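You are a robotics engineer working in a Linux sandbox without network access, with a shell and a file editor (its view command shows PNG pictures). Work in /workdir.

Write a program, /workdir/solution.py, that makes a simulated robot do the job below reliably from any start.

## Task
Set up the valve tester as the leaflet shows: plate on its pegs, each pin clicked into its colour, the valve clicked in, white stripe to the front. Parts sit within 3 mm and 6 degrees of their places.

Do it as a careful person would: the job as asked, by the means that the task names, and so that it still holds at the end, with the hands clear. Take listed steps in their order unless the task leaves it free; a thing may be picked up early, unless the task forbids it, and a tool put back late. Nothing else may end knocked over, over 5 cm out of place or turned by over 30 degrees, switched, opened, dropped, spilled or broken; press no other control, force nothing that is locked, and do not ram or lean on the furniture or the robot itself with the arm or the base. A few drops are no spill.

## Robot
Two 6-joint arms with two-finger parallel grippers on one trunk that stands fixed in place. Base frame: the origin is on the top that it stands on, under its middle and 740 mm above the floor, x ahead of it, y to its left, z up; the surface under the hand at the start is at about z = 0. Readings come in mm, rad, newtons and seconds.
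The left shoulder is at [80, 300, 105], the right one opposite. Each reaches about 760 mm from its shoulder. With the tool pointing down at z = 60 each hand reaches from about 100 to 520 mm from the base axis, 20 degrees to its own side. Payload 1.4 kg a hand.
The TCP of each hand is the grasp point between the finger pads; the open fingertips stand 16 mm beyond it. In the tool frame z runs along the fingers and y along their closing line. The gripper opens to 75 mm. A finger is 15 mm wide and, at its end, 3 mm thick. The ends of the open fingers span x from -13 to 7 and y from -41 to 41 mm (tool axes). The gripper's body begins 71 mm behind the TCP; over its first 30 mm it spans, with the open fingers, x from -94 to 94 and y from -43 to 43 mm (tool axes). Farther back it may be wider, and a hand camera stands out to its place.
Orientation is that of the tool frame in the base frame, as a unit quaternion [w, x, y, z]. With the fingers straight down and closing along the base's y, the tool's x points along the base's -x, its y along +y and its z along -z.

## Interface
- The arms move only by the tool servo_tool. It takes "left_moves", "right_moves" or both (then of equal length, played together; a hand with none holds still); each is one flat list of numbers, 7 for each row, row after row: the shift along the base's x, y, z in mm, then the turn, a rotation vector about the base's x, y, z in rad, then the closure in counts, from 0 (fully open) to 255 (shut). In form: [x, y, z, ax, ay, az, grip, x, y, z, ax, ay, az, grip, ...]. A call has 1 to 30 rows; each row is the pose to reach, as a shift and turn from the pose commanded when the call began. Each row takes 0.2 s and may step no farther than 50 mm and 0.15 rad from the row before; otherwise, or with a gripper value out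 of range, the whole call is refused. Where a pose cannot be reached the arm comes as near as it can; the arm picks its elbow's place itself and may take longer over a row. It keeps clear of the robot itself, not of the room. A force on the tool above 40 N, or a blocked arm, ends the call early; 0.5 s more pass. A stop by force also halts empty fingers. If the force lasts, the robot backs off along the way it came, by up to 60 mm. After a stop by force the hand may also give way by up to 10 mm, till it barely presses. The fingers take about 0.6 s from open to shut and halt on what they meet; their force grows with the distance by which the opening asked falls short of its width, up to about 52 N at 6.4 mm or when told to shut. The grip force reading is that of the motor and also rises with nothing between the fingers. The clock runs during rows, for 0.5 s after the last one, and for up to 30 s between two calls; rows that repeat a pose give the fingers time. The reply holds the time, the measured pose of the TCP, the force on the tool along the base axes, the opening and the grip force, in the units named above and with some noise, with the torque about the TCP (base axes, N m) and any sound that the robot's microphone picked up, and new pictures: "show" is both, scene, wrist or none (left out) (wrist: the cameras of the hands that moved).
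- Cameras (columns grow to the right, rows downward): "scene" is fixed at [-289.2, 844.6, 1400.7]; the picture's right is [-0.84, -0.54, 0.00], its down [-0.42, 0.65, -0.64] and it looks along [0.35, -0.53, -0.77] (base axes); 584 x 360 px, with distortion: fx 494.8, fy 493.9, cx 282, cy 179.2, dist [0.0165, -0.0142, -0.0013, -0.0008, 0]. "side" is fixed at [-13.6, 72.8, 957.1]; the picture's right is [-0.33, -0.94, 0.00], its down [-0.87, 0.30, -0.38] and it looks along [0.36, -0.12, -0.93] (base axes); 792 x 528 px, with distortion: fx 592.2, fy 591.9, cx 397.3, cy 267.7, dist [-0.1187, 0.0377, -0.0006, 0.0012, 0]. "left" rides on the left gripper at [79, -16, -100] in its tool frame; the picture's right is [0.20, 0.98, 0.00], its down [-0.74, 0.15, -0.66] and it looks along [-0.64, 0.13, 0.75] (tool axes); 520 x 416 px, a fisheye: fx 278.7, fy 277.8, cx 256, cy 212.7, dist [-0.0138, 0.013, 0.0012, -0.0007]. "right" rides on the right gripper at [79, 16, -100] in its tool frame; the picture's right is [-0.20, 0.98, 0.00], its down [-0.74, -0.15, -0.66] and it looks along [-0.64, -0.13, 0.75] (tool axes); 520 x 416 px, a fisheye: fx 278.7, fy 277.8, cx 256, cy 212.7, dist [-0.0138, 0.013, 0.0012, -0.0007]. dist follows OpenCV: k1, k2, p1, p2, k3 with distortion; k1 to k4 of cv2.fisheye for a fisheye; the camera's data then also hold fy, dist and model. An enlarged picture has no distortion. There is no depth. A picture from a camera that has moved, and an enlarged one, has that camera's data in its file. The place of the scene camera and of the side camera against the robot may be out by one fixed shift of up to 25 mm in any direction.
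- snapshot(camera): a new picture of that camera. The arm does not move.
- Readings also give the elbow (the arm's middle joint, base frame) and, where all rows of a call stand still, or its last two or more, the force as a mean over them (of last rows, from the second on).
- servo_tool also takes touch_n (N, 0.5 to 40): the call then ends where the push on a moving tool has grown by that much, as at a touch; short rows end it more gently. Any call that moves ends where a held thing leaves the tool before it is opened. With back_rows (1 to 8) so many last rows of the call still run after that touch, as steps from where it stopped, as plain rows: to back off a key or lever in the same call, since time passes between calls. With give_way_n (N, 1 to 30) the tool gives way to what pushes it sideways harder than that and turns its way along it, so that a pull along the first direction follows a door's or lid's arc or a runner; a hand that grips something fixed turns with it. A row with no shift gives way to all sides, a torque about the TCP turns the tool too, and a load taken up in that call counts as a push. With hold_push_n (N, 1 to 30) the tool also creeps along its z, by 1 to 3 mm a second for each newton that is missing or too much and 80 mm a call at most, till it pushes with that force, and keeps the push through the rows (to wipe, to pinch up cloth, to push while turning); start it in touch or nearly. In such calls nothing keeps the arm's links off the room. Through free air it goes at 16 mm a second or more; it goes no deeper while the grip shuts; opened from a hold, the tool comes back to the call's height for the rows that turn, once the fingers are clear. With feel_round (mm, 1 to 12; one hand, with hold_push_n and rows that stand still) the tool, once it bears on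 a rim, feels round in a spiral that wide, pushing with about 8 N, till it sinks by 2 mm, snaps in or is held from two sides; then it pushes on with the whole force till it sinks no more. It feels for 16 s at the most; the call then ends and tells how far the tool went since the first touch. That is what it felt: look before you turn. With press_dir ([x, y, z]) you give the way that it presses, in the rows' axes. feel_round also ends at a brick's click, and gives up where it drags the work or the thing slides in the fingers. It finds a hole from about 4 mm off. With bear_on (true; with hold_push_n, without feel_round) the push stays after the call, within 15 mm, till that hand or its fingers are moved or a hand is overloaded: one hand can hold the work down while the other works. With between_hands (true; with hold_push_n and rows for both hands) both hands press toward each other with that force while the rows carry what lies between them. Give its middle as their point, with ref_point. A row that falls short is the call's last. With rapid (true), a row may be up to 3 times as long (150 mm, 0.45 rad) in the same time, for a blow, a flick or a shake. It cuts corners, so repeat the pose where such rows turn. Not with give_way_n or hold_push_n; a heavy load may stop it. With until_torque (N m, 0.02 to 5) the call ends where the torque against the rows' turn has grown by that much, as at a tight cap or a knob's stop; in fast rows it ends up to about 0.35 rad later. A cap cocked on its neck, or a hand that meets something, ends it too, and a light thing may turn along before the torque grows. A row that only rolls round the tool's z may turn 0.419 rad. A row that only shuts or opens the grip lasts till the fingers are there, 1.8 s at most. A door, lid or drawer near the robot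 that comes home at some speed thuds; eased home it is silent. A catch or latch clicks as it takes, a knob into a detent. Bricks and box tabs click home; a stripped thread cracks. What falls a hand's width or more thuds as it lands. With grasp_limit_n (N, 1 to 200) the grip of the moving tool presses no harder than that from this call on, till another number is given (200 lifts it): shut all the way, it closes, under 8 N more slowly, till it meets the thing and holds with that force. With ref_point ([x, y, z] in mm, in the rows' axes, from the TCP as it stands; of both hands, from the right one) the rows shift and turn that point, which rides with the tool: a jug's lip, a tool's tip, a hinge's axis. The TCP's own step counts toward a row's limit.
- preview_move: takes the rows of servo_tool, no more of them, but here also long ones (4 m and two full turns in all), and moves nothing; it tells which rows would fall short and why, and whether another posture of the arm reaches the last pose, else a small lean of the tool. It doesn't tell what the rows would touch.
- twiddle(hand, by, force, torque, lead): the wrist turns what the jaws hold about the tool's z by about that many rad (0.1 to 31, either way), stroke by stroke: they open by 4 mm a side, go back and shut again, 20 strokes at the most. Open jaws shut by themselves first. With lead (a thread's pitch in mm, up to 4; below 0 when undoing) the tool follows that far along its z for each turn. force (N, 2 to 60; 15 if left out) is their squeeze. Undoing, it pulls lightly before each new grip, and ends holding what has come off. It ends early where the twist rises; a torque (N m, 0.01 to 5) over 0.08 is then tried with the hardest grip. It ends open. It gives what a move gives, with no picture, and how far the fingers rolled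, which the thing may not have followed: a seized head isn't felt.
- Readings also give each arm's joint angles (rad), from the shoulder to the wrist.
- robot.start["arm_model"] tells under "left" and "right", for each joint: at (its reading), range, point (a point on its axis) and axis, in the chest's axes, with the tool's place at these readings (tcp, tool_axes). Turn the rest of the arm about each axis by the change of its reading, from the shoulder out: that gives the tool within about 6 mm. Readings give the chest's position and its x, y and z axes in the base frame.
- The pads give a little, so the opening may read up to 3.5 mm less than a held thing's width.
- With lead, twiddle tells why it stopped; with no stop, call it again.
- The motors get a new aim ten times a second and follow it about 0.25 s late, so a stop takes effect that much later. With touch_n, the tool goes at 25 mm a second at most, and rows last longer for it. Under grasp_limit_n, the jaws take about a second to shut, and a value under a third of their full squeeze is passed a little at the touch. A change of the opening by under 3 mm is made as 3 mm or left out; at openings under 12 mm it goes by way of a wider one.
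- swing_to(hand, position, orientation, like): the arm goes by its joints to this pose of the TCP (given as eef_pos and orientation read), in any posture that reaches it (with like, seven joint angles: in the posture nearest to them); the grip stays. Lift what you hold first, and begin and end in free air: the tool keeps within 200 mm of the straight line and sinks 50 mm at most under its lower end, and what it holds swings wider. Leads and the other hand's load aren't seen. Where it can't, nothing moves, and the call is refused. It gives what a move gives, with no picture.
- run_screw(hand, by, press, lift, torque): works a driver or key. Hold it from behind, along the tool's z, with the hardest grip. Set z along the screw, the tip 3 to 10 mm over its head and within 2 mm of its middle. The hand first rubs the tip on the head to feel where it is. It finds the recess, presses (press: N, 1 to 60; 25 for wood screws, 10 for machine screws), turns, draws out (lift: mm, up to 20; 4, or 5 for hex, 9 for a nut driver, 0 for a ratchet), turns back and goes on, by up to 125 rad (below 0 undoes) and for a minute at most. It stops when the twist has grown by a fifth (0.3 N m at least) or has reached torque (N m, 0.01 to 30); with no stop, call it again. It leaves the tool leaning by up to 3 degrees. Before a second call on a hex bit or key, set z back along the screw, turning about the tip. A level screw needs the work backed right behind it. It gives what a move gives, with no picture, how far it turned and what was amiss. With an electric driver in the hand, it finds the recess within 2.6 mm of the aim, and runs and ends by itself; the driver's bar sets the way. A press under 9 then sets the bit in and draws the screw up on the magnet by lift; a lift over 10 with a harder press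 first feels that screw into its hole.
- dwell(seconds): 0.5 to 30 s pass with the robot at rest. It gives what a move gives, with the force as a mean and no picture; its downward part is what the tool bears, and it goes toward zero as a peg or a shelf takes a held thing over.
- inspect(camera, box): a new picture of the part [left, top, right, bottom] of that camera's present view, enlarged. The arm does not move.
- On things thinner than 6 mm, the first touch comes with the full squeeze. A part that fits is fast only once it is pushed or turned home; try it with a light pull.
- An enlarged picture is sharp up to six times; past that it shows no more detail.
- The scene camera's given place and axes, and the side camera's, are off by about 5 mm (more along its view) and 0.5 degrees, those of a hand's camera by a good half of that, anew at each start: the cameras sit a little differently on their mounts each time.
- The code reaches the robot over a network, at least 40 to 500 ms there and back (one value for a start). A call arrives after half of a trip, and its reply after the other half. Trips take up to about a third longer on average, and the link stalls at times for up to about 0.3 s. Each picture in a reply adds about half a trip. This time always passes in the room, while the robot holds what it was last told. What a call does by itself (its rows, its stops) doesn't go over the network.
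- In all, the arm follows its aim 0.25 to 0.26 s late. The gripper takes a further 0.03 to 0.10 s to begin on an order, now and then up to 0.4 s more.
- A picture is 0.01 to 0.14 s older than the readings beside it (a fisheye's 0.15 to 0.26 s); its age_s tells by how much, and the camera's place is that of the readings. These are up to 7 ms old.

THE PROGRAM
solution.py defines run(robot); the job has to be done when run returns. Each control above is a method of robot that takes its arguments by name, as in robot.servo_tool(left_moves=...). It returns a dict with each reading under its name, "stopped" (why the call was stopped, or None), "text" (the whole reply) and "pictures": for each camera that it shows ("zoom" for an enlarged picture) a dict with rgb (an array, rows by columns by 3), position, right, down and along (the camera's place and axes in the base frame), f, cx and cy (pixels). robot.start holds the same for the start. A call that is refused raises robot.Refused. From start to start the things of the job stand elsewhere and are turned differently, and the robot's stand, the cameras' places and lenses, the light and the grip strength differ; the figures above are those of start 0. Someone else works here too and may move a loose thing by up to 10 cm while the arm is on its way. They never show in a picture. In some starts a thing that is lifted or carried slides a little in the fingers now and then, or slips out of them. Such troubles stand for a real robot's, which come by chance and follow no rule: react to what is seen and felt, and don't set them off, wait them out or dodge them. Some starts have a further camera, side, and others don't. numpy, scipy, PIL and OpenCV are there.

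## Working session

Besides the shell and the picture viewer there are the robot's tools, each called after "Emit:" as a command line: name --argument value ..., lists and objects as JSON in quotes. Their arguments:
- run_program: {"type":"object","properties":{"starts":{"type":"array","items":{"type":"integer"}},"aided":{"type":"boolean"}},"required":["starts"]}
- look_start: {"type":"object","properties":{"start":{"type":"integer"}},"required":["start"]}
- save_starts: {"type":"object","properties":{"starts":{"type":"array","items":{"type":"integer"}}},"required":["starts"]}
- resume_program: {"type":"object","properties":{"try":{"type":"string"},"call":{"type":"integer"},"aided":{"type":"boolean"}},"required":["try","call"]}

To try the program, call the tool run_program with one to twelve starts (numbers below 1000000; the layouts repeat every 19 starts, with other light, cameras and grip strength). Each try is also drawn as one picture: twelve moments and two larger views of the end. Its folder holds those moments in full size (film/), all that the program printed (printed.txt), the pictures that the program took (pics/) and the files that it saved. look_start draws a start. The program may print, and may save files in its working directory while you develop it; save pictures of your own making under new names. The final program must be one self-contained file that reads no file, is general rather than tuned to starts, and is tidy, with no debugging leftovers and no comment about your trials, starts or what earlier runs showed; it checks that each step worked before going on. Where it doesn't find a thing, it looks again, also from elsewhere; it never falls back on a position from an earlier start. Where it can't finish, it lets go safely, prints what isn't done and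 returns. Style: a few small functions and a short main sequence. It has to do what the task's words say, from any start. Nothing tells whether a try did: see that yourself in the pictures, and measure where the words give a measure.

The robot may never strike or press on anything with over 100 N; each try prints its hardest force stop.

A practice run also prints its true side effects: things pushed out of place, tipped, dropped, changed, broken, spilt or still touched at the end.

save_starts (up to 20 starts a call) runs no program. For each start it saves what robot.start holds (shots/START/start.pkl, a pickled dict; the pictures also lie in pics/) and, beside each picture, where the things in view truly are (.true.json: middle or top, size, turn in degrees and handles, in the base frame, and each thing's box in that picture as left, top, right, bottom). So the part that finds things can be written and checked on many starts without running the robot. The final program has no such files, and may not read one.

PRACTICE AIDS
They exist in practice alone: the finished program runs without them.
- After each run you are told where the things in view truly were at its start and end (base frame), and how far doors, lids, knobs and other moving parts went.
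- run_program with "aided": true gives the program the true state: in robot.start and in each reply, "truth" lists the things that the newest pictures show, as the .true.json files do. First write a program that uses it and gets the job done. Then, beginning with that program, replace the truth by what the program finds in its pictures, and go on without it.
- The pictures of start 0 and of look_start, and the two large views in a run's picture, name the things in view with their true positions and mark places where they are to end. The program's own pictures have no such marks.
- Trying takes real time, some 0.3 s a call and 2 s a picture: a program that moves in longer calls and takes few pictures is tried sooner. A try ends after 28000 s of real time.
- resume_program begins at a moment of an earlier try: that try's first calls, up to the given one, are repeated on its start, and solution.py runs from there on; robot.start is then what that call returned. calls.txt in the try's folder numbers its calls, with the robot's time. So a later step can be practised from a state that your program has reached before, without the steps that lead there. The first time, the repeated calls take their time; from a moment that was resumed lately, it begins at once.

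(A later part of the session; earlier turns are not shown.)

Emit:
run_program --starts '[5,8]'

```text
start 5: the program ran to its end; ended at 317 s after 200 calls; force stops 0; side effects: vtester blue is still touched; picture: runs/009_start5/film.png
truly, at the start (base frame, mm): punched test plate middle [305.0, 271.0, 21.0], turned -162.0 degrees; red pin middle [242.0, -205.0, 34.0], turned -90.0 degrees; blue pin middle [292.0, -230.0, 34.0], turned -90.0 degrees; black pin middle [242.0, -255.0, 34.0], turned -90.0 degrees; green pin middle [242.0, -155.0, 34.0], turned -90.0 degrees; yellow pin middle [292.0, -180.0, 34.0], turned -90.0 degrees; red based valve middle [372.0, -200.0, 67.0], turned -65.0 degrees; card valve tester middle [312.0, 25.0, 58.0], turned -90.0 degrees; blue job board middle [307.0, 25.0, 16.0], turned -90.0 degrees; valve tester leaflet middle [564.0, 32.0, 133.0], turned -88.0 degrees
truly, at the end (base frame, mm): punched test plate middle [274.0, 25.0, 105.0], turned -90.0 degrees; red pin middle [242.0, -205.0, 34.0], turned -90.0 degrees; blue pin middle [247.0, 63.0, 116.0], turned -61.0 degrees; black pin middle [242.0, -255.0, 34.0], turned -90.0 degrees; green pin middle [242.0, -155.0, 34.0], turned -90.0 degrees; yellow pin middle [292.0, -180.0, 34.0], turned -90.0 degrees; red based valve middle [372.0, -200.0, 67.0], turned -65.0 degrees; card valve tester middle [312.0, 25.0, 58.0], turned -90.0 degrees; blue job board middle [307.0, 25.0, 16.0], turned -90.0 degrees; valve tester leaflet middle [564.0, 32.0, 133.0], turned -88.0 degrees

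start 8: the program ran to its end; ended at 150 s after 75 calls; force stops 0; side effects: vtester plate is still touched; picture: runs/009_start8/film.png
truly, at the start (base frame, mm): punched test plate middle [357.0, 237.0, 21.0], turned -86.0 degrees; red pin middle [292.0, -255.0, 34.0], turned -90.0 degrees; blue pin middle [342.0, -280.0, 34.0], turned -90.0 degrees; black pin middle [292.0, -305.0, 34.0], turned -90.0 degrees; green pin middle [292.0, -205.0, 34.0], turned -90.0 degrees; yellow pin middle [342.0, -230.0, 34.0], turned -90.0 degrees; red based valve middle [422.0, -250.0, 67.0], turned -65.0 degrees; card valve tester middle [362.0, -25.0, 58.0], turned -90.0 degrees; blue job board middle [357.0, -25.0, 16.0], turned -90.0 degrees; valve tester leaflet middle [610.0, -25.0, 133.0], turned -90.0 degrees
truly, at the end (base frame, mm): punched test plate middle [324.0, -25.0, 109.0], turned -90.0 degrees; red pin middle [292.0, -255.0, 34.0], turned -90.0 degrees; blue pin middle [342.0, -280.0, 34.0], turned -90.0 degrees; black pin middle [292.0, -305.0, 34.0], turned -90.0 degrees; green pin middle [292.0, -205.0, 34.0], turned -90.0 degrees; yellow pin middle [342.0, -230.0, 34.0], turned -90.0 degrees; red based valve middle [422.0, -250.0, 67.0], turned -65.0 degrees; card valve tester middle [362.0, -25.0, 58.0], turned -90.0 degrees; blue job board middle [357.0, -25.0, 16.0], turned -90.0 degrees; valve tester leaflet middle [610.0, -25.0, 133.0], turned -90.0 degrees
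```

```bash
cd /workdir && cut -c1-230 runs/009_start5/out.txt; echo; sed -n '/-- insert/,$p' runs/009_start8/out.txt | cut -c1-230
```

```text
   [1 1s] l n3 [-0.2  0.  25. ]  pos [391.3 294.8 146.4] F [-5.  -0.2 -3.8] w 75.0  {'left hand out of reach, approached as far as the arm can': 'row 2 (row 2: joint 4 at its end (1 is at the shoulder); short by 4.0 mm and 0.0 rad
   [2 4s] l n12 [-84.5   5.  106.6]  pos [306.3 297.5 254. ] F [ 2.2 -0.8  2.3] w 75.0  {"left joints allow a turn about the tool's z of": [2.269, -2.269]}
   [3 5s] r n3 [-0.2 -0.  25. ]  pos [ 395.2 -295.2  146.8] F [-3.7 -0.3 -2.3] w 75.0  {'right hand out of reach, approached as far as the arm can': 'row 2 (row 2: joint 4 at its end (1 is at the shoulder); short by 8.0 mm and 0.0
   [4 8s] r n12 [-88.4  -5.  106.2]  pos [ 305.7 -300.   250.8] F [3.6 0.9 5.8] w 75.0  {"right joints allow a turn about the tool's z of": [2.269, -2.269]}
   [5 12s] l n13 [ -56.3 -209.3   -6.8]  pos [250.7  92.9 247.3] F [ 0.4  1.5 -1.7] w 75.0  {"left joints allow a turn about the tool's z of": [2.094, -2.269]}
   [7 14s] l n5 [-32.   45.9 -14.5]  pos [219.5 134.1 235.3] F [ 2.3 -0.8  5.2] w 75.0  {"left joints allow a turn about the tool's z of": [2.094, -2.269]}
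   [9 18s] l n15 [ 22.7 -71.2 -37.2]  pos [241.3  67.  194.9] F [-0.9  3.5 -3. ] w 75.0  {"left joints allow a turn about the tool's z of": [3.142, -1.047]}
   [11 21s] l n8 [31.1 -4.9  6.5]  pos [272.7  61.7 199.6] F [ 1.  -3.2  1. ] w 75.0  {"left joints allow a turn about the tool's z of": [2.618, -1.571]}
   [13 24s] l n11 [-37.9  61.4 -12.8]  pos [235.8 121.7 190.1] F [ 1.4 -1.8  2.4] w 75.0  {"left joints allow a turn about the tool's z of": [2.094, -2.269]}
   [15 28s] l n12 [ 55.1 -56.2  23.7]  pos [289.4  67.4 210.7] F [-3.2  1.3 -2.6] w 75.0  {"left joints allow a turn about the tool's z of": [1.571, -2.618]}
   [17 31s] l n9 [ 9.6 30.4 -3.8]  pos [301.1  95.7 208.8] F [-1.9 -0.1 -1.2] w 75.0  {"left joints allow a turn about the tool's z of": [1.047, -3.142]}
   [19 36s] l n18 [-13.8 204.7  36.4]  pos [289.7 300.3 246.7] F [1.7 0.7 2.1] w 75.0  {"left joints allow a turn about the tool's z of": [2.269, -2.269]}
   [20 39s] r n14 [-60.3 235.   -3. ]  pos [242.9 -71.6 247. ] F [-1.6 -2.1 -2.2] w 75.0  {"right joints allow a turn about the tool's z of": [2.269, -2.094]}
   [22 44s] r n15 [ -8.   59.5 -46.6]  pos [237.4  -6.9 202.9] F [ 0.6 -0.8 -1.6] w 75.0  {"right joints allow a turn about the tool's z of": [1.047, -3.142]}
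   [24 47s] r n8 [32.7 -4.2 -2.7]  pos [269.2  -9.4 197.7] F [1.2 4.6 3. ] w 75.0  {"right joints allow a turn about the tool's z of": [1.571, -2.618]}
   [26 50s] r n13 [-33.6 -64.8 -11.4]  pos [235.8 -74.9 188.6] F [1.6 1.7 2. ] w 75.0  {"right joints allow a turn about the tool's z of": [2.269, -2.094]}
   [28 54s] r n13 [50.3 60.6 24. ]  pos [285.1 -15.2 212.5] F [-4.  -2.1 -3.1] w 75.0  {"right joints allow a turn about the tool's z of": [2.618, -1.571]}
   [30 57s] r n8 [ 11.7 -32.1  -5.2]  pos [300.5 -45.6 211.4] F [0.2 1.  1.7] w 75.0  {"right joints allow a turn about the tool's z of": [3.142, -1.047]}
   [32 62s] r n19 [ -12.  -251.7   32.8]  pos [ 291.1 -298.4  240.2] F [1.6 1.  1.4] w 75.0  {"right joints allow a turn about the tool's z of": [2.269, -2.269]}
[32 62s] tester [288.5  21.4  95. ] -0.4
   [33 64s] r n5 [-15.3  46.1 -53.9]  pos [ 272.3 -251.5  187.4] F [2.9 0.1 3.6] w 75.0  {"right joints allow a turn about the tool's z of": [2.269, -2.269]}
   [35 68s] r n14 [ 22.6 -20.3 -14.1]  pos [ 292.7 -273.1  170.5] F [-3.2 -0.3 -4.1] w 75.0  {"right joints allow a turn about the tool's z of": [3.316, -1.047]}
[36 68s]   seen plate v14 0.30 [ 294.9 -181.5    9.7] z-axis [  0.   0. 100.] hd -176
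[36 68s]   seen blue pin v14 0.48 [ 306.1 -234.1   31. ] z-axis [ -0.   0. 100.] hd 0
[36 68s]   seen red pin v14 0.67 [ 256.5 -208.7   31.4] z-axis [ -0.   0. 100.] hd 0
[36 68s]   seen yellow pin v14 0.67 [ 306.5 -183.9   31.5] z-axis [ -0.   0. 100.] hd 0
[36 68s]   seen green pin v14 0.66 [ 256.8 -158.5   30.9] z-axis [ -0.  -0. 100.] hd -0
[36 68s]   seen black pin v14 0.51 [ 256.4 -258.8   31.2] z-axis [ -0.   0. 100.] hd -0
[36 68s]   seen valve v14 0.63 [ 384.6 -204.8   28.5] z-axis [ -1.   0. 100.] hd 27
[36 68s] survey (30, -250) 5.3s cups []
   [37 77s] r n15 [ -4.2 -24.2  73.7]  pos [ 288.8 -295.3  240.3] F [ 1.1  0.5 -2.5] w 75.0  {"right joints allow a turn about the tool's z of": [2.269, -2.269]}
   [38 79s] l n5 [-15.7  -4.1 -57.9]  pos [268.7 296.6 188.6] F [2.4 0.9 2.6] w 75.0  {"left joints allow a turn about the tool's z of": [2.269, -2.094]}
   [40 83s] l n18 [ 26.6  35.2 -26.1]  pos [297.2 332.1 160.5] F [-2.  -1.  -2.6] w 75.0  {"left joints allow a turn about the tool's z of": [0.873, -3.316]}
[41 83s]   seen plate v16 0.88 [320.8 269.1  11.2] z-axis [  0.  -1. 100.] hd -73
[41 83s] survey (30, 250) 3.7s cups []
[41 83s] ===== plate
   [42 92s] l n18 [-24.4 -35.7  27.3]  pos [272.7 295.8 190. ] F [1.6 1.5 1.7] w 75.0  {"left joints allow a turn about the tool's z of": [2.269, -2.094]}
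   [44 96s] l n18 [ 22.6  36.  -27.5]  pos [294.  332.  160.6] F [-3.9 -1.  -3.4] w 75.0  {"left joints allow a turn about the tool's z of": [0.873, -3.316]}
[45 96s]   seen plate v18 0.86 [320.8 269.   11. ] z-axis [  0.  -1. 100.] hd -73
[45 96s] survey (30, 250) 5.3s cups []
   [46 106s] l n18 [-40.7 -37.8  66.6]  pos [252.6 293.3 224.1] F [-1.4  0.9 -2.7] w 75.0  {"left joints allow a turn about the tool's z of": [2.269, -2.094]}
   [48 110s] l n13 [-1.8 32.  -4.2]  pos [256.3 327.9 225.9] F [ 1.1 -1.6  0.3] w 75.0  {"left joints allow a turn about the tool's z of": [1.396, -2.618]}
[49 110s]   seen plate v20 0.76 [320.7 270.1  10.9] z-axis [  1.  -1. 100.] hd -73
[49 110s] plan plate 0.2s left tool z [  1. -33. -94.] x [ -4.  94. -33.] grip [-2.8  0.8 22.1] rest None
[49 110s] -- pick
   [50 115s] l n13 [  47.9  -49.1 -163.9]  pos [302.2 276.8  65.9] F [-0.2  0.7  2. ] w 75.0  {"left joints allow a turn about the tool's z of": [0.524, -3.84]}
   [51 116s] l n3 [0. 0. 0.] {'grasp_limit_n': 200} pos [302.4 277.4  64.8] F [ 0.1 -0.1  1.7] w 34.4  {'left_mean force': [0.25, 0.44, 1.24], 'right_mean force': [0.32, -0.02, -0.6], "left joints allow a turn about the tool's z o
   [52 118s] l n3 [ 1.8  1.4 -2.8]  pos [304.  277.5  61.5] F [2.  1.  1.7] w 34.4  {'left_mean force': [2.47, 0.27, 2.39], 'right_mean force': [0.4, -0.26, -0.49], "left joints allow a turn about the tool's z of": [0.524, -3.84]}
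   [53 119s] l n3 [0.2 1.3 0.5]  pos [303.9 278.1  61.3] F [ 0.7 -1.8  1.2] w 34.4  {'left_mean force': [0.27, -1.15, 0.6], 'right_mean force': [0.52, -0.23, -0.52], "left joints allow a turn about the tool's z of": [0.524, -3.84]
[54 119s]   fit pick [22] 0.91 moved [-0.4 -2.8 -0.2 -0.2 -0.8 -0. ]
   [55 121s] l n3 [-0.3 -1.8  0.3]  pos [303.3 278.3  59.1] F [ 3.4 -0.7  0.8] w 34.4  {'left_mean force': [4.56, -0.06, 1.69], 'right_mean force': [0.5, -0.07, -0.37], "left joints allow a turn about the tool's z of": [0.524, -3.
   [56 122s] l n3 [ 0.3 -2.   2.5]  pos [303.8 276.9  61.4] F [ 2.3  0.8 -0.1] w 34.4  {'left_mean force': [2.77, 1.19, 0.21], 'right_mean force': [0.92, 0.2, -0.32], "left joints allow a turn about the tool's z of": [0.524, -3.84
   [57 124s] l n5 [ -0.3  -0.6 -17.7]  pos [304.1 276.3  47. ] F [0.  0.8 2.7] w 34.4  {"left joints allow a turn about the tool's z of": [0.524, -3.84]}
   [58 125s] l n3 [-0.6 -0.  -3.3]  pos [302.8 276.5  42.6] F [-1.9 -0.4  0.9] w 34.4  {'left_mean force': [-1.66, 0.17, 0.86], 'right_mean force': [0.49, -0.13, -0.83], "left joints allow a turn about the tool's z of": [0.524, -3
[59 125s]   fit pick [23] 0.89 moved [-0.7 -1.3  0.2 -0.  -0.  -0.1]
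   [60 127s] l n3 [-0.  -1.5  1.3]  pos [302.5 276.1  42.6] F [-0.4 -0.2  1.8] w 34.4  {'left_mean force': [0.1, 0.64, 0.12], 'right_mean force': [0.58, -0.09, -0.87], "left joints allow a turn about the tool's z of": [0.524, -3.6
   [61 128s] l n3 [ 0.3 -1.1  1.3]  pos [302.5 276.   42.5] F [-2.3  0.2 -1.4] w 34.4  {'left_mean force': [-3.94, 0.87, -1.41], 'right_mean force': [0.51, -0.09, -0.44], "left joints allow a turn about the tool's z of": [0.524, -
   [62 130s] l n4 [  0.3  -1.  -10.6]  pos [303.4 274.4  35. ] F [1.5 1.4 1.7] w 34.4  {"left joints allow a turn about the tool's z of": [0.524, -3.665]}
   [63 131s] l n3 [-0.6  0.6 -3.1]  pos [303.1 274.3  32.7] F [0.5 0.9 2.3] w 34.4  {'left_mean force': [0.53, 0.23, 1.94], 'right_mean force': [0.24, -0.46, -0.49], "left joints allow a turn about the tool's z of": [0.524, -3.665
   [64 133s] l n3 [0. 0. 0.]  pos [303.3 274.1  32.2] F [ 1.8 -0.1  2. ] w 14.6  {'left_mean force': [0.73, 0.15, 1.94], 'right_mean force': [0.48, -0.28, -0.39], "left joints allow a turn about the tool's z of": [0.524, -3.665]}
   [65 135s] l n7 [ 0.1 -0.  29.9]  pos [299.8 274.6  51.4] F [-0.3  0.6 -2.7] w 14.6  {"left joints allow a turn about the tool's z of": [0.524, -3.665]}
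[65 135s] -- insert
   [66 142s] l n30 [  -9.2 -182.8  115.1]  pos [289.2  91.8 170.5] F [-3.4  4.5 -7. ] w 14.6  {"left joints allow a turn about the tool's z of": [2.443, -1.745]}
   [67 144s] l n8 [ -8.7 -54.7 -31.6]  pos [282.5  39.8 139.5] F [-1.6  3.7 -2.5] w 14.6  {"left joints allow a turn about the tool's z of": [2.793, -1.396]}
   [68 145s] l n3 [-2.  -2.7 -0.6]  pos [281.   36.8 138.8] F [-0.5  0.8 -2. ] w 14.6  {'left_mean force': [-0.98, 3.02, -2.0], 'right_mean force': [0.62, -0.47, -0.35], "left joints allow a turn about the tool's z of": [2.793, -1
   [69 149s] r n14 [-55.2 203.5  28.8]  pos [233.7 -96.2 272.3] F [1.2 0.5 1.5] w 75.0  {"right joints allow a turn about the tool's z of": [2.443, -1.92]}
[71 149s]   fit measure ['l24 0.30 [-1.2 -1.1 -0.2]', 'r25 0.38 [-1.1  0.3 -0.7]'] 0.86 moved [ 2.1  1.9 -0.6  0.2 -0.1  0.2]
[71 149s]      off [ 2.5  1.5 21.3  0.5 -0.   0. ]
[71 149s] -- line_up
[73 149s]   fit measure ['l26 0.29 [-1.2 -1.  -0.1]', 'r27 0.34 [-1.1  0.3 -0.7]'] 0.86 moved [-0.1 -0.  -0.  -0.  -0.  -0. ]
[73 149s]      off [ 2.4  1.5 21.3  0.5 -0.1 -0. ]
   [74 153s] l n3 [-2.3 -1.3 -9.4]  pos [279.8  32.9 131.6] F [ 1.  -0.7  0.9] w 14.6  {'left_mean force': [2.21, -1.5, 1.15], 'right_mean force': [0.99, 0.71, 1.26], "left joints allow a turn about the tool's z of": [1.047, -1.39
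   [75 154s] l n3 [-1.2  2.5 -2.1]  pos [278.7  35.2 126.6] F [ 1.6 -3.6  1. ] w 14.6  {'left_mean force': [2.92, -4.15, 1.72], 'right_mean force': [1.35, 0.42, 1.65], "left joints allow a turn about the tool's z of": [1.571, -1.3
   [76 156s] l n3 [-0.1  0.2  2.9]  pos [279.   35.2 128. ] F [ 1.9 -4.   0.3] w 14.6  {'left_mean force': [2.07, -3.2, -0.17], 'right_mean force': [0.7, 0.42, 1.32], "left joints allow a turn about the tool's z of": [1.571, -1.39
   [77 157s] l n3 [-0.4  0.2  1.5]  pos [278.6  34.8 128.1] F [ 2.  -2.3 -0.2] w 14.6  {'left_mean force': [1.22, -0.64, -1.57], 'right_mean force': [1.09, 0.4, 1.22], "left joints allow a turn about the tool's z of": [1.571, -1.3
   [78 158s] l n3 [0.  0.6 1.4]  pos [278.4  35.1 129.1] F [-0.2 -0.7 -1.9] w 14.6  {'left_mean force': [0.04, -0.05, -2.55], 'right_mean force': [1.02, 0.34, 1.24], "left joints allow a turn about the tool's z of": [1.571, -1.396
[80 158s]   fit measure ['l28 0.21 [-1.6 -0.8  0.1]', 'r29 0.32 [-1.   0.2 -0.8]'] 0.86 moved [-0.1 -0.3  0.   0.1  0.3 -0.1]
[80 158s]      off [-0.4 -0.6 11.6  0.1  0.3 -0.2]
   [81 161s] l n5 [ 0.3  0.6 -7.7] {'touch_n': 8} pos [279.   35.9 125.6] F [ 0.5  0.  -0.2] w 14.6 stopped in row 5 (left hand): the force on the tool changed by as much as was asked; the commanded pose now lies on the row's line
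[83 161s]   fit measure ['l30 0.19 [-0.3 -0.2  0. ]', 'r31 0.34 [-1.1 -0.8 -0.3]'] 0.86 moved [-0.8 -0.8  0.2 -0.1 -0.1 -0.1]
[83 161s]      off [-0.6 -0.5  8.4 -0.   0.1 -0. ]
   [84 164s] l n4 [0.5 0.5 4.6]  pos [278.8  36.  125.9] F [-1.8  2.4 -3. ] w 14.6  {"left joints allow a turn about the tool's z of": [1.571, -1.396]}
[84 164s] -- line_up
[86 164s]   fit measure ['l32 0.19 [-0.7 -0.7  0.1]', 'r33 0.34 [-0.2 -0.4 -1. ]'] 0.85 moved [ 0.2  0.5  0.   0.   0.1 -0.1]
[86 164s]      off [-0.5  0.2  8.7  0.1  0.2 -0.1]
   [87 167s] l n4 [ 0.5 -0.2 -4.7] {'touch_n': 8} pos [279.1  36.  125.9] F [-2.1  0.5 -1.7] w 14.6  {"left joints allow a turn about the tool's z of": [1.571, -1.396]}
[89 167s]   fit measure ['l34 0.22 [-0.4 -0.3 -0. ]', 'r35 0.34 [-0.6 -0.5 -0.7]'] 0.85 moved [-0.3 -0.4  0.1 -0.1 -0.   0. ]
[89 167s]      off [-0.5 -0.2  8.8  0.1  0.2 -0.1]
   [90 170s] l n4 [0.4 0.2 4.2]  pos [279.   36.5 126.3] F [-1.1  0.9 -1.5] w 14.6  {"left joints allow a turn about the tool's z of": [1.571, -1.396]}
[90 170s] -- line_up
[92 170s]   fit measure ['l36 0.20 [-0.4 -0.   0.5]', 'r37 0.33 [-0.2 -0.4 -1. ]'] 0.84 moved [-0.3 -0.2 -0.3  0.   0.1 -0. ]
[92 170s]      off [-0.8  0.1  8.9  0.1  0.3 -0.1]
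   [93 172s] l n3 [ 0.7 -0.1  3.1]  pos [279.   37.5 127.2] F [-2.   0.8 -3. ] w 14.6  {'left_mean force': [-2.54, 1.91, -3.85], 'right_mean force': [-0.06, 0.12, -0.22], "left joints allow a turn about the tool's z of": [1.745, -
   [94 174s] l n3 [ 0.7 -1.1  2.2]  pos [278.7  37.1 127.5] F [ 0.2  0.7 -3.5] w 14.6  {'left_mean force': [0.55, -0.35, -2.74], 'right_mean force': [-0.15, -0.06, 0.15], "left joints allow a turn about the tool's z of": [1.571, -
   [95 175s] l n3 [ 1.  -0.7  1.9]  pos [280.1  34.9 131.9] F [-0.2  2.4 -3.4] w 14.6  {'left_mean force': [-1.69, 2.55, -3.56], 'right_mean force': [0.15, 0.11, -0.13], "left joints allow a turn about the tool's z of": [1.571, -1
   [96 176s] l n3 [-0.4  1.5 -2.5]  pos [279.9  34.8 131.9] F [ 0.9 -2.6  0.3] w 14.6  {'left_mean force': [1.89, -2.48, 0.51], 'right_mean force': [0.1, 0.0, 0.19], "left joints allow a turn about the tool's z of": [1.571, -1.396
   [97 178s] l n3 [-0.2  1.6 -2.5]  pos [279.7  37.3 129.1] F [ 2.8 -3.8  1.4] w 14.6  {'left_mean force': [2.78, -4.53, 1.45], 'right_mean force': [0.23, -0.18, 0.17], "left joints allow a turn about the tool's z of": [1.571, -1.
[99 178s]   fit measure ['l38 0.25 [-1.4 -0.1  0.8]', 'r39 0.32 [-0.3 -0.5 -0.8]'] 0.84 moved [ 0.4  0.3 -0.  -0.   0.1 -0.2]
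[99 178s]      off [ 0.4  1.3 11.7  0.2  0.2 -0. ]
   [100 180s] l n3 [-0.4 -1.2  0.3]  pos [279.6  36.8 129.2] F [ 2.4 -3.1  0.5] w 14.6  {'left_mean force': [2.57, -3.4, 0.89], 'right_mean force': [0.31, -0.3, 0.12], "left joints allow a turn about the tool's z of": [1.571, -1.3
   [101 181s] l n3 [-0.3 -0.7  0.2]  pos [279.2  36.9 129.2] F [ 1.8 -2.6  1.5] w 14.6  {'left_mean force': [1.88, -1.47, 0.27], 'right_mean force': [-0.02, -0.07, -0.1], "left joints allow a turn about the tool's z of": [1.571, -
   [102 183s] l n3 [ 0.1 -0.8  0.2]  pos [279.6  37.1 129.2] F [ 0.9 -0.9 -1.9] w 14.6  {'left_mean force': [-0.08, -0.21, -1.24], 'right_mean force': [0.02, -0.1, 0.32], "left joints allow a turn about the tool's z of": [1.571, -
   [103 184s] l n3 [-0.3 -1.   0.2]  pos [279.5  36.8 129.3] F [ 1.2 -1.2  0.5] w 14.6  {'left_mean force': [1.86, -1.45, 0.44], 'right_mean force': [0.09, -0.09, 0.24], "left joints allow a turn about the tool's z of": [1.571, -1
   [104 185s] l n3 [-0.2 -0.7  0.1]  pos [279.5  36.8 129.3] F [ 2.  -0.2  0.5] w 14.6  {'left_mean force': [1.81, -0.59, 0.27], 'right_mean force': [0.03, 0.03, 0.08], "left joints allow a turn about the tool's z of": [1.571, -1.
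< truncated lines 105-138 >
...50 0.23 [-1.5 -0.1  0.6]', 'r51 0.32 [-0.7 -0.8 -0.5]'] 0.81 moved [ 0.5 -0.9 -0.   0.1  0.2 -0.2]
[139 222s]      off [ 0.8 -0.6 11.   0.3  0.3 -0.3]
   [140 225s] l n3 [-0.9  0.6  0.9]  pos [279.2  35.2 128.6] F [ 0.3  0.8 -0.7] w 14.6  {'left_mean force': [0.31, 0.27, -0.82], 'right_mean force': [0.11, -0.05, 0.02], "left joints allow a turn about the tool's z of": [1.222, -1
   [141 226s] l n3 [-0.3  1.1  0.7]  pos [278.8  36.  127.3] F [ 2.1 -2.   0.4] w 14.6  {'left_mean force': [2.48, -3.7, 1.48], 'right_mean force': [0.0, 0.04, 0.01], "left joints allow a turn about the tool's z of": [1.571, -1.39
   [142 227s] l n3 [0.1 0.3 2. ]  pos [279.2  36.4 128.2] F [ 2.4 -3.   1. ] w 14.6  {'left_mean force': [2.79, -4.33, 1.6], 'right_mean force': [-0.19, 0.22, 0.29], "left joints allow a turn about the tool's z of": [1.571, -1.396
   [143 229s] l n3 [-0.3 -0.1  1.1]  pos [279.2  36.4 128.2] F [ 2.  -2.5  0.6] w 14.6  {'left_mean force': [1.96, -2.72, 0.24], 'right_mean force': [-0.09, 0.31, 0.09], "left joints allow a turn about the tool's z of": [1.571, -1
   [144 230s] l n3 [-0.3 -0.1  1.1]  pos [279.3  36.2 128.8] F [ 3.  -1.9  0.6] w 14.6  {'left_mean force': [2.42, -3.05, 0.37], 'right_mean force': [0.09, -0.22, -0.14], "left joints allow a turn about the tool's z of": [1.571, -
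   [145 232s] l n5 [-0.4  0.1 -7.5] {'touch_n': 8} pos [278.8  35.9 125.5] F [ 3.  -3.9  1.5] w 14.6  {"left joints allow a turn about the tool's z of": [1.571, -1.396]}
[147 232s]   fit measure ['l52 0.27 [-0.8 -1.1 -0. ]', 'r53 0.32 [-0.8 -0.9 -0.4]'] 0.87 moved [ 0.2  1.1 -0.3 -0.2 -0.2  0.1]
[147 232s]      off [ 0.2  0.6  8.2 -0.5 -0.8  0.1]
   [148 235s] l n4 [ 0.  -0.7  5.1]  pos [277.2  38.3 128.1] F [-1.5  3.3 -3.3] w 14.6  {"left joints allow a turn about the tool's z of": [1.571, -1.396]}
[148 235s] -- line_up
[150 235s]   fit measure ['l54 0.21 [-0.8 -1.1  0.3]', 'r55 0.32 [-0.5 -0.7 -0.6]'] 0.87 moved [-0.2 -0.5  0.2 -0.  -0.  -0.1]
[150 235s]      off [-1.7  2.6 10.8 -0.1 -0.4  0.2]
   [151 237s] l n3 [ 1.8 -2.7  1.4]  pos [279.5  35.1 131.6] F [-3.2  2.9 -3.4] w 14.6  {'left_mean force': [-3.14, 4.23, -3.74], 'right_mean force': [0.04, -0.1, 0.06], "left joints allow a turn about the tool's z of": [1.047, -1
   [152 239s] l n3 [-0.5  0.5 -2.1]  pos [278.7  35.3 129.6] F [-1.9  3.3 -2.8] w 14.6  {'left_mean force': [-2.98, 4.39, -3.99], 'right_mean force': [0.07, -0.12, 0.01], "left joints allow a turn about the tool's z of": [1.047, -
[154 239s]   fit measure ['l56 0.22 [-1.7 -0.7  0.2]', 'r57 0.33 [-0.1 -0.6 -1. ]'] 0.84 moved [ 0.3 -0.3  0.1  0.1  0.3 -0.1]
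[154 239s]      off [-0.1 -0.6 12.2  0.1  0.4 -0.1]
   [155 242s] l n6 [-0.1  0.6 -8.3] {'touch_n': 8} pos [279.2  35.3 125.8] F [ 0.5 -0.6  0.8] w 14.6  {"left joints allow a turn about the tool's z of": [1.571, -1.396]}
[157 242s]   fit measure ['l58 0.20 [-0.2 -0.8 -0.2]', 'r59 0.32 [-0.4 -0.8 -0.8]'] 0.86 moved [-1.2  0.1  0.1 -0.  -0.2  0.1]
[157 242s]      off [-0.7 -0.4  8.4  0.2  0.2  0.1]
   [158 244s] l n4 [0.6 0.5 4.5]  pos [279.6  35.6 125.9] F [-0.8 -0.1 -0.9] w 14.6  {"left joints allow a turn about the tool's z of": [1.745, -1.396]}
[158 244s] -- line_up
[160 244s]   fit measure ['l60 0.23 [-0.3 -0.3  0.1]', 'r61 0.32 [-0.3 -0.7 -0.8]'] 0.85 moved [-0.1 -0.5 -0.  -0.   0.1 -0.2]
[160 244s]      off [-0.5 -0.6  8.5  0.1  0.3 -0.1]
   [161 247s] l n4 [ 0.4  0.6 -4.6] {'touch_n': 8} pos [280.   36.1 123.6] F [ 1.3 -1.6  0.2] w 14.6  {"left joints allow a turn about the tool's z of": [1.745, -1.396]}
[163 247s]   fit measure ['l62 0.27 [-0.2 -0.2  0. ]', 'r63 0.33 [-0.1 -0.6 -1. ]'] 0.85 moved [ 0.1 -0.1  0.4 -0.   0.   0.1]
[163 247s]      off [ 0.  -0.1  6.6  0.1  0.3  0.1]
   [164 252s] l n12 [0. 0. 0.] {'hold_push_n': 4, 'press_dir': [0, 0, -1]} pos [280.2  35.4 116.7] F [ 0.8 -2.3  6.9] w 14.6  {'left_mean force': [1.75, -3.5, 6.02], 'right_mean force': [0.01, -0.01, -0.03], "left joints allow a t
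[166 252s]   fit measure ['l64 0.28 [-1.1 -0.  -0. ]', 'r65 0.35 [-0.1 -0.5 -0.9]'] 0.81 moved [ 0.4  0.   0.1  0.1  0.3 -0.3]
[166 252s]      off [ 0.7 -0.8 -0.2 -0.1  0.4 -0.2]
[166 252s] -- let_go
   [167 254s] l n3 [0. 0. 0.]  pos [280.5  34.7 113.4] F [ 1.3 -1.6  3.8] w 34.6  {'left_mean force': [1.04, -2.66, 3.86], 'right_mean force': [0.01, 0.3, 0.18], "left joints allow a turn about the tool's z of": [1.745, -1.396]}
   [168 256s] l n7 [-0.1  0.1 30. ]  pos [280.7  35.3 138.1] F [-0.6 -1.1 -0.4] w 34.6  {"left joints allow a turn about the tool's z of": [1.222, -1.396]}
[170 256s]   fit insert ['l66 0.27 [-0.6 -0.1  0.1]', 'r67 0.34 [ 0.2 -0.4 -1.1]'] 0.83 moved [ 0.2  0.6 -0.1  0.1 -0.2 -0. ]
[170 256s] inserted [ 0.9 -0.2 -0.3  0.   0.3 -0.2]
[170 256s] ===== blue pin
   [171 261s] l n15 [  6.  268.3 107.2]  pos [291.5 305.1 247.1] F [ 1.8 -1.1  2.7] w 34.6  {"left joints allow a turn about the tool's z of": [2.269, -2.269]}
   [172 265s] r n12 [  42.2 -156.1  -85.8]  pos [ 278.6 -251.2  186.4] F [2.8 0.7 2.5] w 75.0  {"right joints allow a turn about the tool's z of": [2.269, -2.094]}
   [174 269s] r n15 [-19.4  27.2 -13.8]  pos [ 256.5 -224.7  170.7] F [-1.5 -2.2 -2.3] w 75.0  {"right joints allow a turn about the tool's z of": [1.047, -3.316]}
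[175 269s]   seen blue pin v68 0.54 [ 306.9 -235.4   30.4] z-axis [ -0.   0. 100.] hd -0
[175 269s]   seen red pin v68 0.62 [ 256.4 -209.8   30.9] z-axis [ -0.   0. 100.] hd 0
[175 269s]   seen yellow pin v68 0.67 [ 307.3 -185.1   30.3] z-axis [ -0.   0. 100.] hd -0
[175 269s]   seen green pin v68 0.61 [ 257.2 -159.7   30.2] z-axis [ -0.   0. 100.] hd 0
[175 269s]   seen black pin v68 0.55 [ 256.2 -259.8   31.1] z-axis [  0.   0. 100.] hd 0
[175 269s]   seen valve v68 0.66 [ 388.  -205.8   24.8] z-axis [  1.   1. 100.] hd 25
[175 269s] survey (30, -250) 5.2s cups []
   [176 276s] r n5 [ 11.9 -16.8 -40.8]  pos [ 266.6 -241.5  132.9] F [2.  2.2 3.1] w 75.0  {"right joints allow a turn about the tool's z of": [1.047, -3.316]}
   [178 282s] r n23 [ 23.2 -17.9  -1.8]  pos [ 290.2 -259.9  131.6] F [1.7 0.9 2.8] w 75.0  {"right joints allow a turn about the tool's z of": [2.967, -1.396]}
[179 282s]   seen blue pin v70 0.44 [ 305.7 -233.6   31.6] z-axis [ -0.   0. 100.] hd -0
[179 282s] plan blue pin 2.0s right tool z [ 42.  -0. -91.] x [-91.  -0. -42.] grip [-3.7  0.  20. ] rest None
[179 282s] -- pick
   [180 289s] r n15 [ -2.1  25.  -55.3]  pos [ 288.2 -234.5   76.6] F [ 0.  -2.3  1.1] w 75.0  {"right joints allow a turn about the tool's z of": [1.745, -2.618]}
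   [181 290s] r n3 [0. 0. 0.] {'grasp_limit_n': 200} pos [ 288.5 -234.2   76.2] F [3.5 0.1 1.3] w 20.6  {'left_mean force': [1.33, -0.77, 1.39], 'right_mean force': [2.26, -0.41, 1.24], "right joints allow a turn about the tool's 
[182 290s]   fit pick [72] 0.46 moved [-0.1  1.  -0.1 -0.   0.  -0. ]
   [183 292s] r n5 [ -0.6   0.2 -17.9]  pos [ 287.5 -234.4   61.6] F [-0.2 -0.4  1.7] w 20.6  {"right joints allow a turn about the tool's z of": [1.745, -2.618]}
   [184 294s] r n3 [ 0.4  0.4 -3.3]  pos [ 288.3 -233.3   57.4] F [-0.7 -1.2  1.8] w 20.6  {'left_mean force': [1.45, -0.29, 1.24], 'right_mean force': [-0.91, -1.6, 1.78], "right joints allow a turn about the tool's z of": [1.745
[185 294s]   fit pick [73] 0.43 moved [ 0.7  0.2 -0.  -0.   0.   0. ]
   [186 296s] r n4 [  0.2  -0.5 -11.1]  pos [ 288.8 -233.5   45.1] F [-0.2  0.5  2.2] w 20.6  {"right joints allow a turn about the tool's z of": [1.745, -2.618]}
   [187 297s] r n3 [-0.3 -0.3  1.2]  pos [ 288.7 -233.5   45.1] F [0.  0.3 1.6] w 20.6  {'left_mean force': [1.28, -0.49, 0.74], 'right_mean force': [0.1, -0.29, 1.13], "right joints allow a turn about the tool's z of": [1.745, -2
   [188 298s] r n3 [-0.2 -0.3  1.2]  pos [ 288.9 -234.5   45. ] F [0.1 1.  1.4] w 20.6  {'left_mean force': [1.4, -0.82, 1.36], 'right_mean force': [0.55, 1.32, 0.85], "right joints allow a turn about the tool's z of": [1.745, -2.
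   [189 300s] r n3 [-0.4  0.7  1.3]  pos [ 288.5 -234.4   45.1] F [ 0.  -0.2 -0.5] w 20.6  {'left_mean force': [1.14, -0.99, 0.61], 'right_mean force': [-1.05, 0.22, -1.51], "right joints allow a turn about the tool's z of": [1.74
   [190 301s] r n3 [0. 0. 0.]  pos [ 288.7 -234.    45.4] F [-1.5  0.2 -0.3] w 11.0  {'left_mean force': [1.15, -0.52, 0.81], 'right_mean force': [-1.79, 0.69, -0.27], "right joints allow a turn about the tool's z of": [1.745, -2.
   [191 303s] r n7 [ 0.2  0.1 29.9]  pos [ 288.8 -234.4   70.4] F [-0.7  0.9 -2.7] w 11.0  {"right joints allow a turn about the tool's z of": [1.745, -2.618]}
[191 303s] -- insert
   [192 308s] r n21 [-37.8 281.5  74.9]  pos [251.4  47.6 157. ] F [-0.7 -1.7  1. ] w 11.0  {"right joints allow a turn about the tool's z of": [1.396, -2.793]}
   [193 310s] r n3 [ -0.4  -0.5 -11.7]  pos [251.   46.5 144.4] F [0.8 0.7 2. ] w 11.0  {'left_mean force': [0.68, -0.63, 0.97], 'right_mean force': [0.33, 1.16, 2.49], "right joints allow a turn about the tool's z of": [1.396, -2
   [194 313s] l n13 [ -63.3 -147.5  -57.5]  pos [222.8 157.3 189.1] F [1.3 0.6 3.2] w 34.6  {"left joints allow a turn about the tool's z of": [1.745, -2.793]}
[196 313s]   fit measure ['r74 0.99 [0.2 0.4 0.1]', 'l75 0.87 [-1.1 -0.8  0.2]'] 0.14 moved [-0.3 -0.8 -0.2 -0.2 -0.4  0. ]
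[196 313s]      off [-0.5 -1.5 29.7 -0.7 -0.3  0.2]
[196 313s] -- line_up
[198 313s]   fit measure ['r76 0.99 [0.1 0.4 0.1]', 'l77 0.88 [-1.1 -0.7  0.2]'] 0.14 moved [-0.1 -0.1 -0.1 -0.  -0.2  0. ]
[198 313s]      off [-0.6 -1.6 29.7 -0.7 -0.5  0.2]
   [199 316s] r n3 [ 0.7  1.4 -8.6]  pos [249.7  47.7 134.7] F [-0.3  0.3  2.1] w 11.0  {'left_mean force': [1.72, 0.69, 2.3], 'right_mean force': [-0.07, 1.33, 2.09], "right joints allow a turn about the tool's z of": [1.396, -0.
   [200 317s] r n3 [1.8 0.2 0.9]  pos [250.5  47.4 129.9] F [1.4 2.9 3.2] w 11.0  {'left_mean force': [1.53, 0.98, 2.14], 'right_mean force': [1.15, 3.64, 1.94], "right joints allow a turn about the tool's z of": [1.396, -0.524]}
[200 317s] TROUBLE something blocks the right hand
[200 317s] CRASH Traceback (most recent call last):
  File "solution.py", line 1073, in run
    try: _run(_Robot(robot))
         ~~~~^^^^^^^^^^^^^^^
  File "solution.py", line 998, in run
    install(bench, part)
    ~~~~~~~^^^^^^^^^^^^^
  File "solution.py", line 1022, in g
    t = _time.process_time(); r = f(*a, **k); _S['cpu'] = _time.process_time() - t
                                  ~^^^^^^^^^
  File "solution.py", line 986, in install
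    insert(bench, arm, part)
    ~~~~~~^^^^^^^^^^^^^^^^^^
  File "solution.py", line 1022, in g
    t = _time.process_time(); r = f(*a, **k); _S['cpu'] = _time.process_time() - t
                                  ~^^^^^^^^^
  File "solution.py", line 1022, in g
    t = _time.process_time(); r = f(*a, **k); _S['cpu'] = _time.process_time() - t
                                  ~^^^^^^^^^
  File "solution.py", line 963, in insert
    line_up(bench, arm, part)
    ~~~~~~~^^^^^^^^^^^^^^^^^^
  File "solution.py", line 1022, in g
    t = _time.process_time(); r = f(*a, **k); _S['cpu'] = _time.process_time() - t
                                  ~^^^^^^^^^
  File "solution.py", line 950, in line_up
    arm.settle(raised(part.target, part.depth + 2) @ inv(arm.held), 0.6)
    ~~~~~~~~~~^^^^^^^^^^^^^^^^^^^^^^^^^^^^^^^^^^^^^^^^^^^^^^^^^^^^^^^^^^
  File "solution.py", line 398, in settle
    raise Trouble(f"something blocks the {self.side} hand")
<run_path>.Trouble: something blocks the right hand

[200 317s] end; pictures 77 cpu 45

[64 133s] -- insert
   [65 138s] l n18 [ -25.1 -252.8   89.8]  pos [325.5 -15.8 143.9] F [-2.9  4.8 -3.6] w 14.4  {"left joints allow a turn about the tool's z of": [2.269, -1.92]}
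   [66 139s] l n3 [-1.5  1.4 -7.9]  pos [325.5 -15.6 138.5] F [ 0.7  1.  -0.1] w 14.4  {'left_mean force': [-1.79, 2.55, -1.47], 'right_mean force': [0.45, -0.47, 0.27], "left joints allow a turn about the tool's z of": [2.269, -1
   [67 140s] l n3 [-1.5  1.2 -2.5]  pos [324.6 -15.1 138. ] F [ 0.3 -0.2 -0.1] w 14.4  {'left_mean force': [-0.07, 1.5, -0.44], 'right_mean force': [0.01, -0.16, 0.28], "left joints allow a turn about the tool's z of": [2.269, -1.
   [68 142s] l n3 [-0.6  0.7 -2. ]  pos [324.  -14.6 136.3] F [ 3.  -3.6  2.3] w 14.4  {'left_mean force': [-0.32, 0.17, 0.64], 'right_mean force': [0.36, -0.43, 0.31], "left joints allow a turn about the tool's z of": [2.269, -1.
   [69 145s] r n12 [-44.1 181.4  13.1]  pos [ 258.4 -120.6  263.9] F [2.  0.7 1.5] w 74.9  {"right joints allow a turn about the tool's z of": [2.269, -2.094]}
[71 145s]   fit measure ['l24 0.32 [-1.9 -0.5 -0.7]', 'r25 0.54 [ 0.3 -0.2  0.6]'] 0.70 moved [ 1.1 -0.4  0.8  0.1  0.1 -0.2]
[71 145s]      off [ 0.9  0.4 22.1  0.3  0.3 -0.1]
[71 145s] -- line_up
[73 145s]   fit measure ['l26 0.31 [-1.6  0.2 -1.5]', 'r27 0.55 [ 0.3 -0.1  0.7]'] 0.69 moved [-0.3 -0.8  0.5  0.  -0.1 -0. ]
[73 145s]      off [ 0.6 -0.3 22.6  0.3  0.2 -0.2]
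   [74 148s] l n3 [ -0.7   0.4 -10.7]  pos [323.8 -14.4 122.7] F [ 4.  -4.2  3.1] w 14.4  {'left_mean force': [4.64, -5.59, 4.34], 'right_mean force': [2.07, 0.31, 2.31], "left joints allow a turn about the tool's z of": [2.269, -
   [75 150s] l n3 [-0.7  1.1  2. ]  pos [323.9 -14.1 118.3] F [ 3.4 -4.3  0.3] w 14.4  {'left_mean force': [4.9, -5.81, 1.17], 'right_mean force': [1.68, 0.7, 1.75], "left joints allow a turn about the tool's z of": [2.269, -1.92]
[75 150s] TROUBLE something blocks the left hand
[75 150s] CRASH Traceback (most recent call last):
  File "solution.py", line 1073, in run
    try: _run(_Robot(robot))
         ~~~~^^^^^^^^^^^^^^^
  File "solution.py", line 998, in run
    install(bench, part)
    ~~~~~~~^^^^^^^^^^^^^
  File "solution.py", line 1022, in g
    t = _time.process_time(); r = f(*a, **k); _S['cpu'] = _time.process_time() - t
                                  ~^^^^^^^^^
  File "solution.py", line 986, in install
    insert(bench, arm, part)
    ~~~~~~^^^^^^^^^^^^^^^^^^
  File "solution.py", line 1022, in g
    t = _time.process_time(); r = f(*a, **k); _S['cpu'] = _time.process_time() - t
                                  ~^^^^^^^^^
  File "solution.py", line 1022, in g
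    t = _time.process_time(); r = f(*a, **k); _S['cpu'] = _time.process_time() - t
                                  ~^^^^^^^^^
  File "solution.py", line 963, in insert
    line_up(bench, arm, part)
    ~~~~~~~^^^^^^^^^^^^^^^^^^
  File "solution.py", line 1022, in g
    t = _time.process_time(); r = f(*a, **k); _S['cpu'] = _time.process_time() - t
                                  ~^^^^^^^^^
  File "solution.py", line 950, in line_up
    arm.settle(raised(part.target, part.depth + 2) @ inv(arm.held), 0.6)
    ~~~~~~~~~~^^^^^^^^^^^^^^^^^^^^^^^^^^^^^^^^^^^^^^^^^^^^^^^^^^^^^^^^^^
  File "solution.py", line 398, in settle
    raise Trouble(f"something blocks the {self.side} hand")
<run_path>.Trouble: something blocks the left hand

[75 150s] end; pictures 27 cpu 23
```

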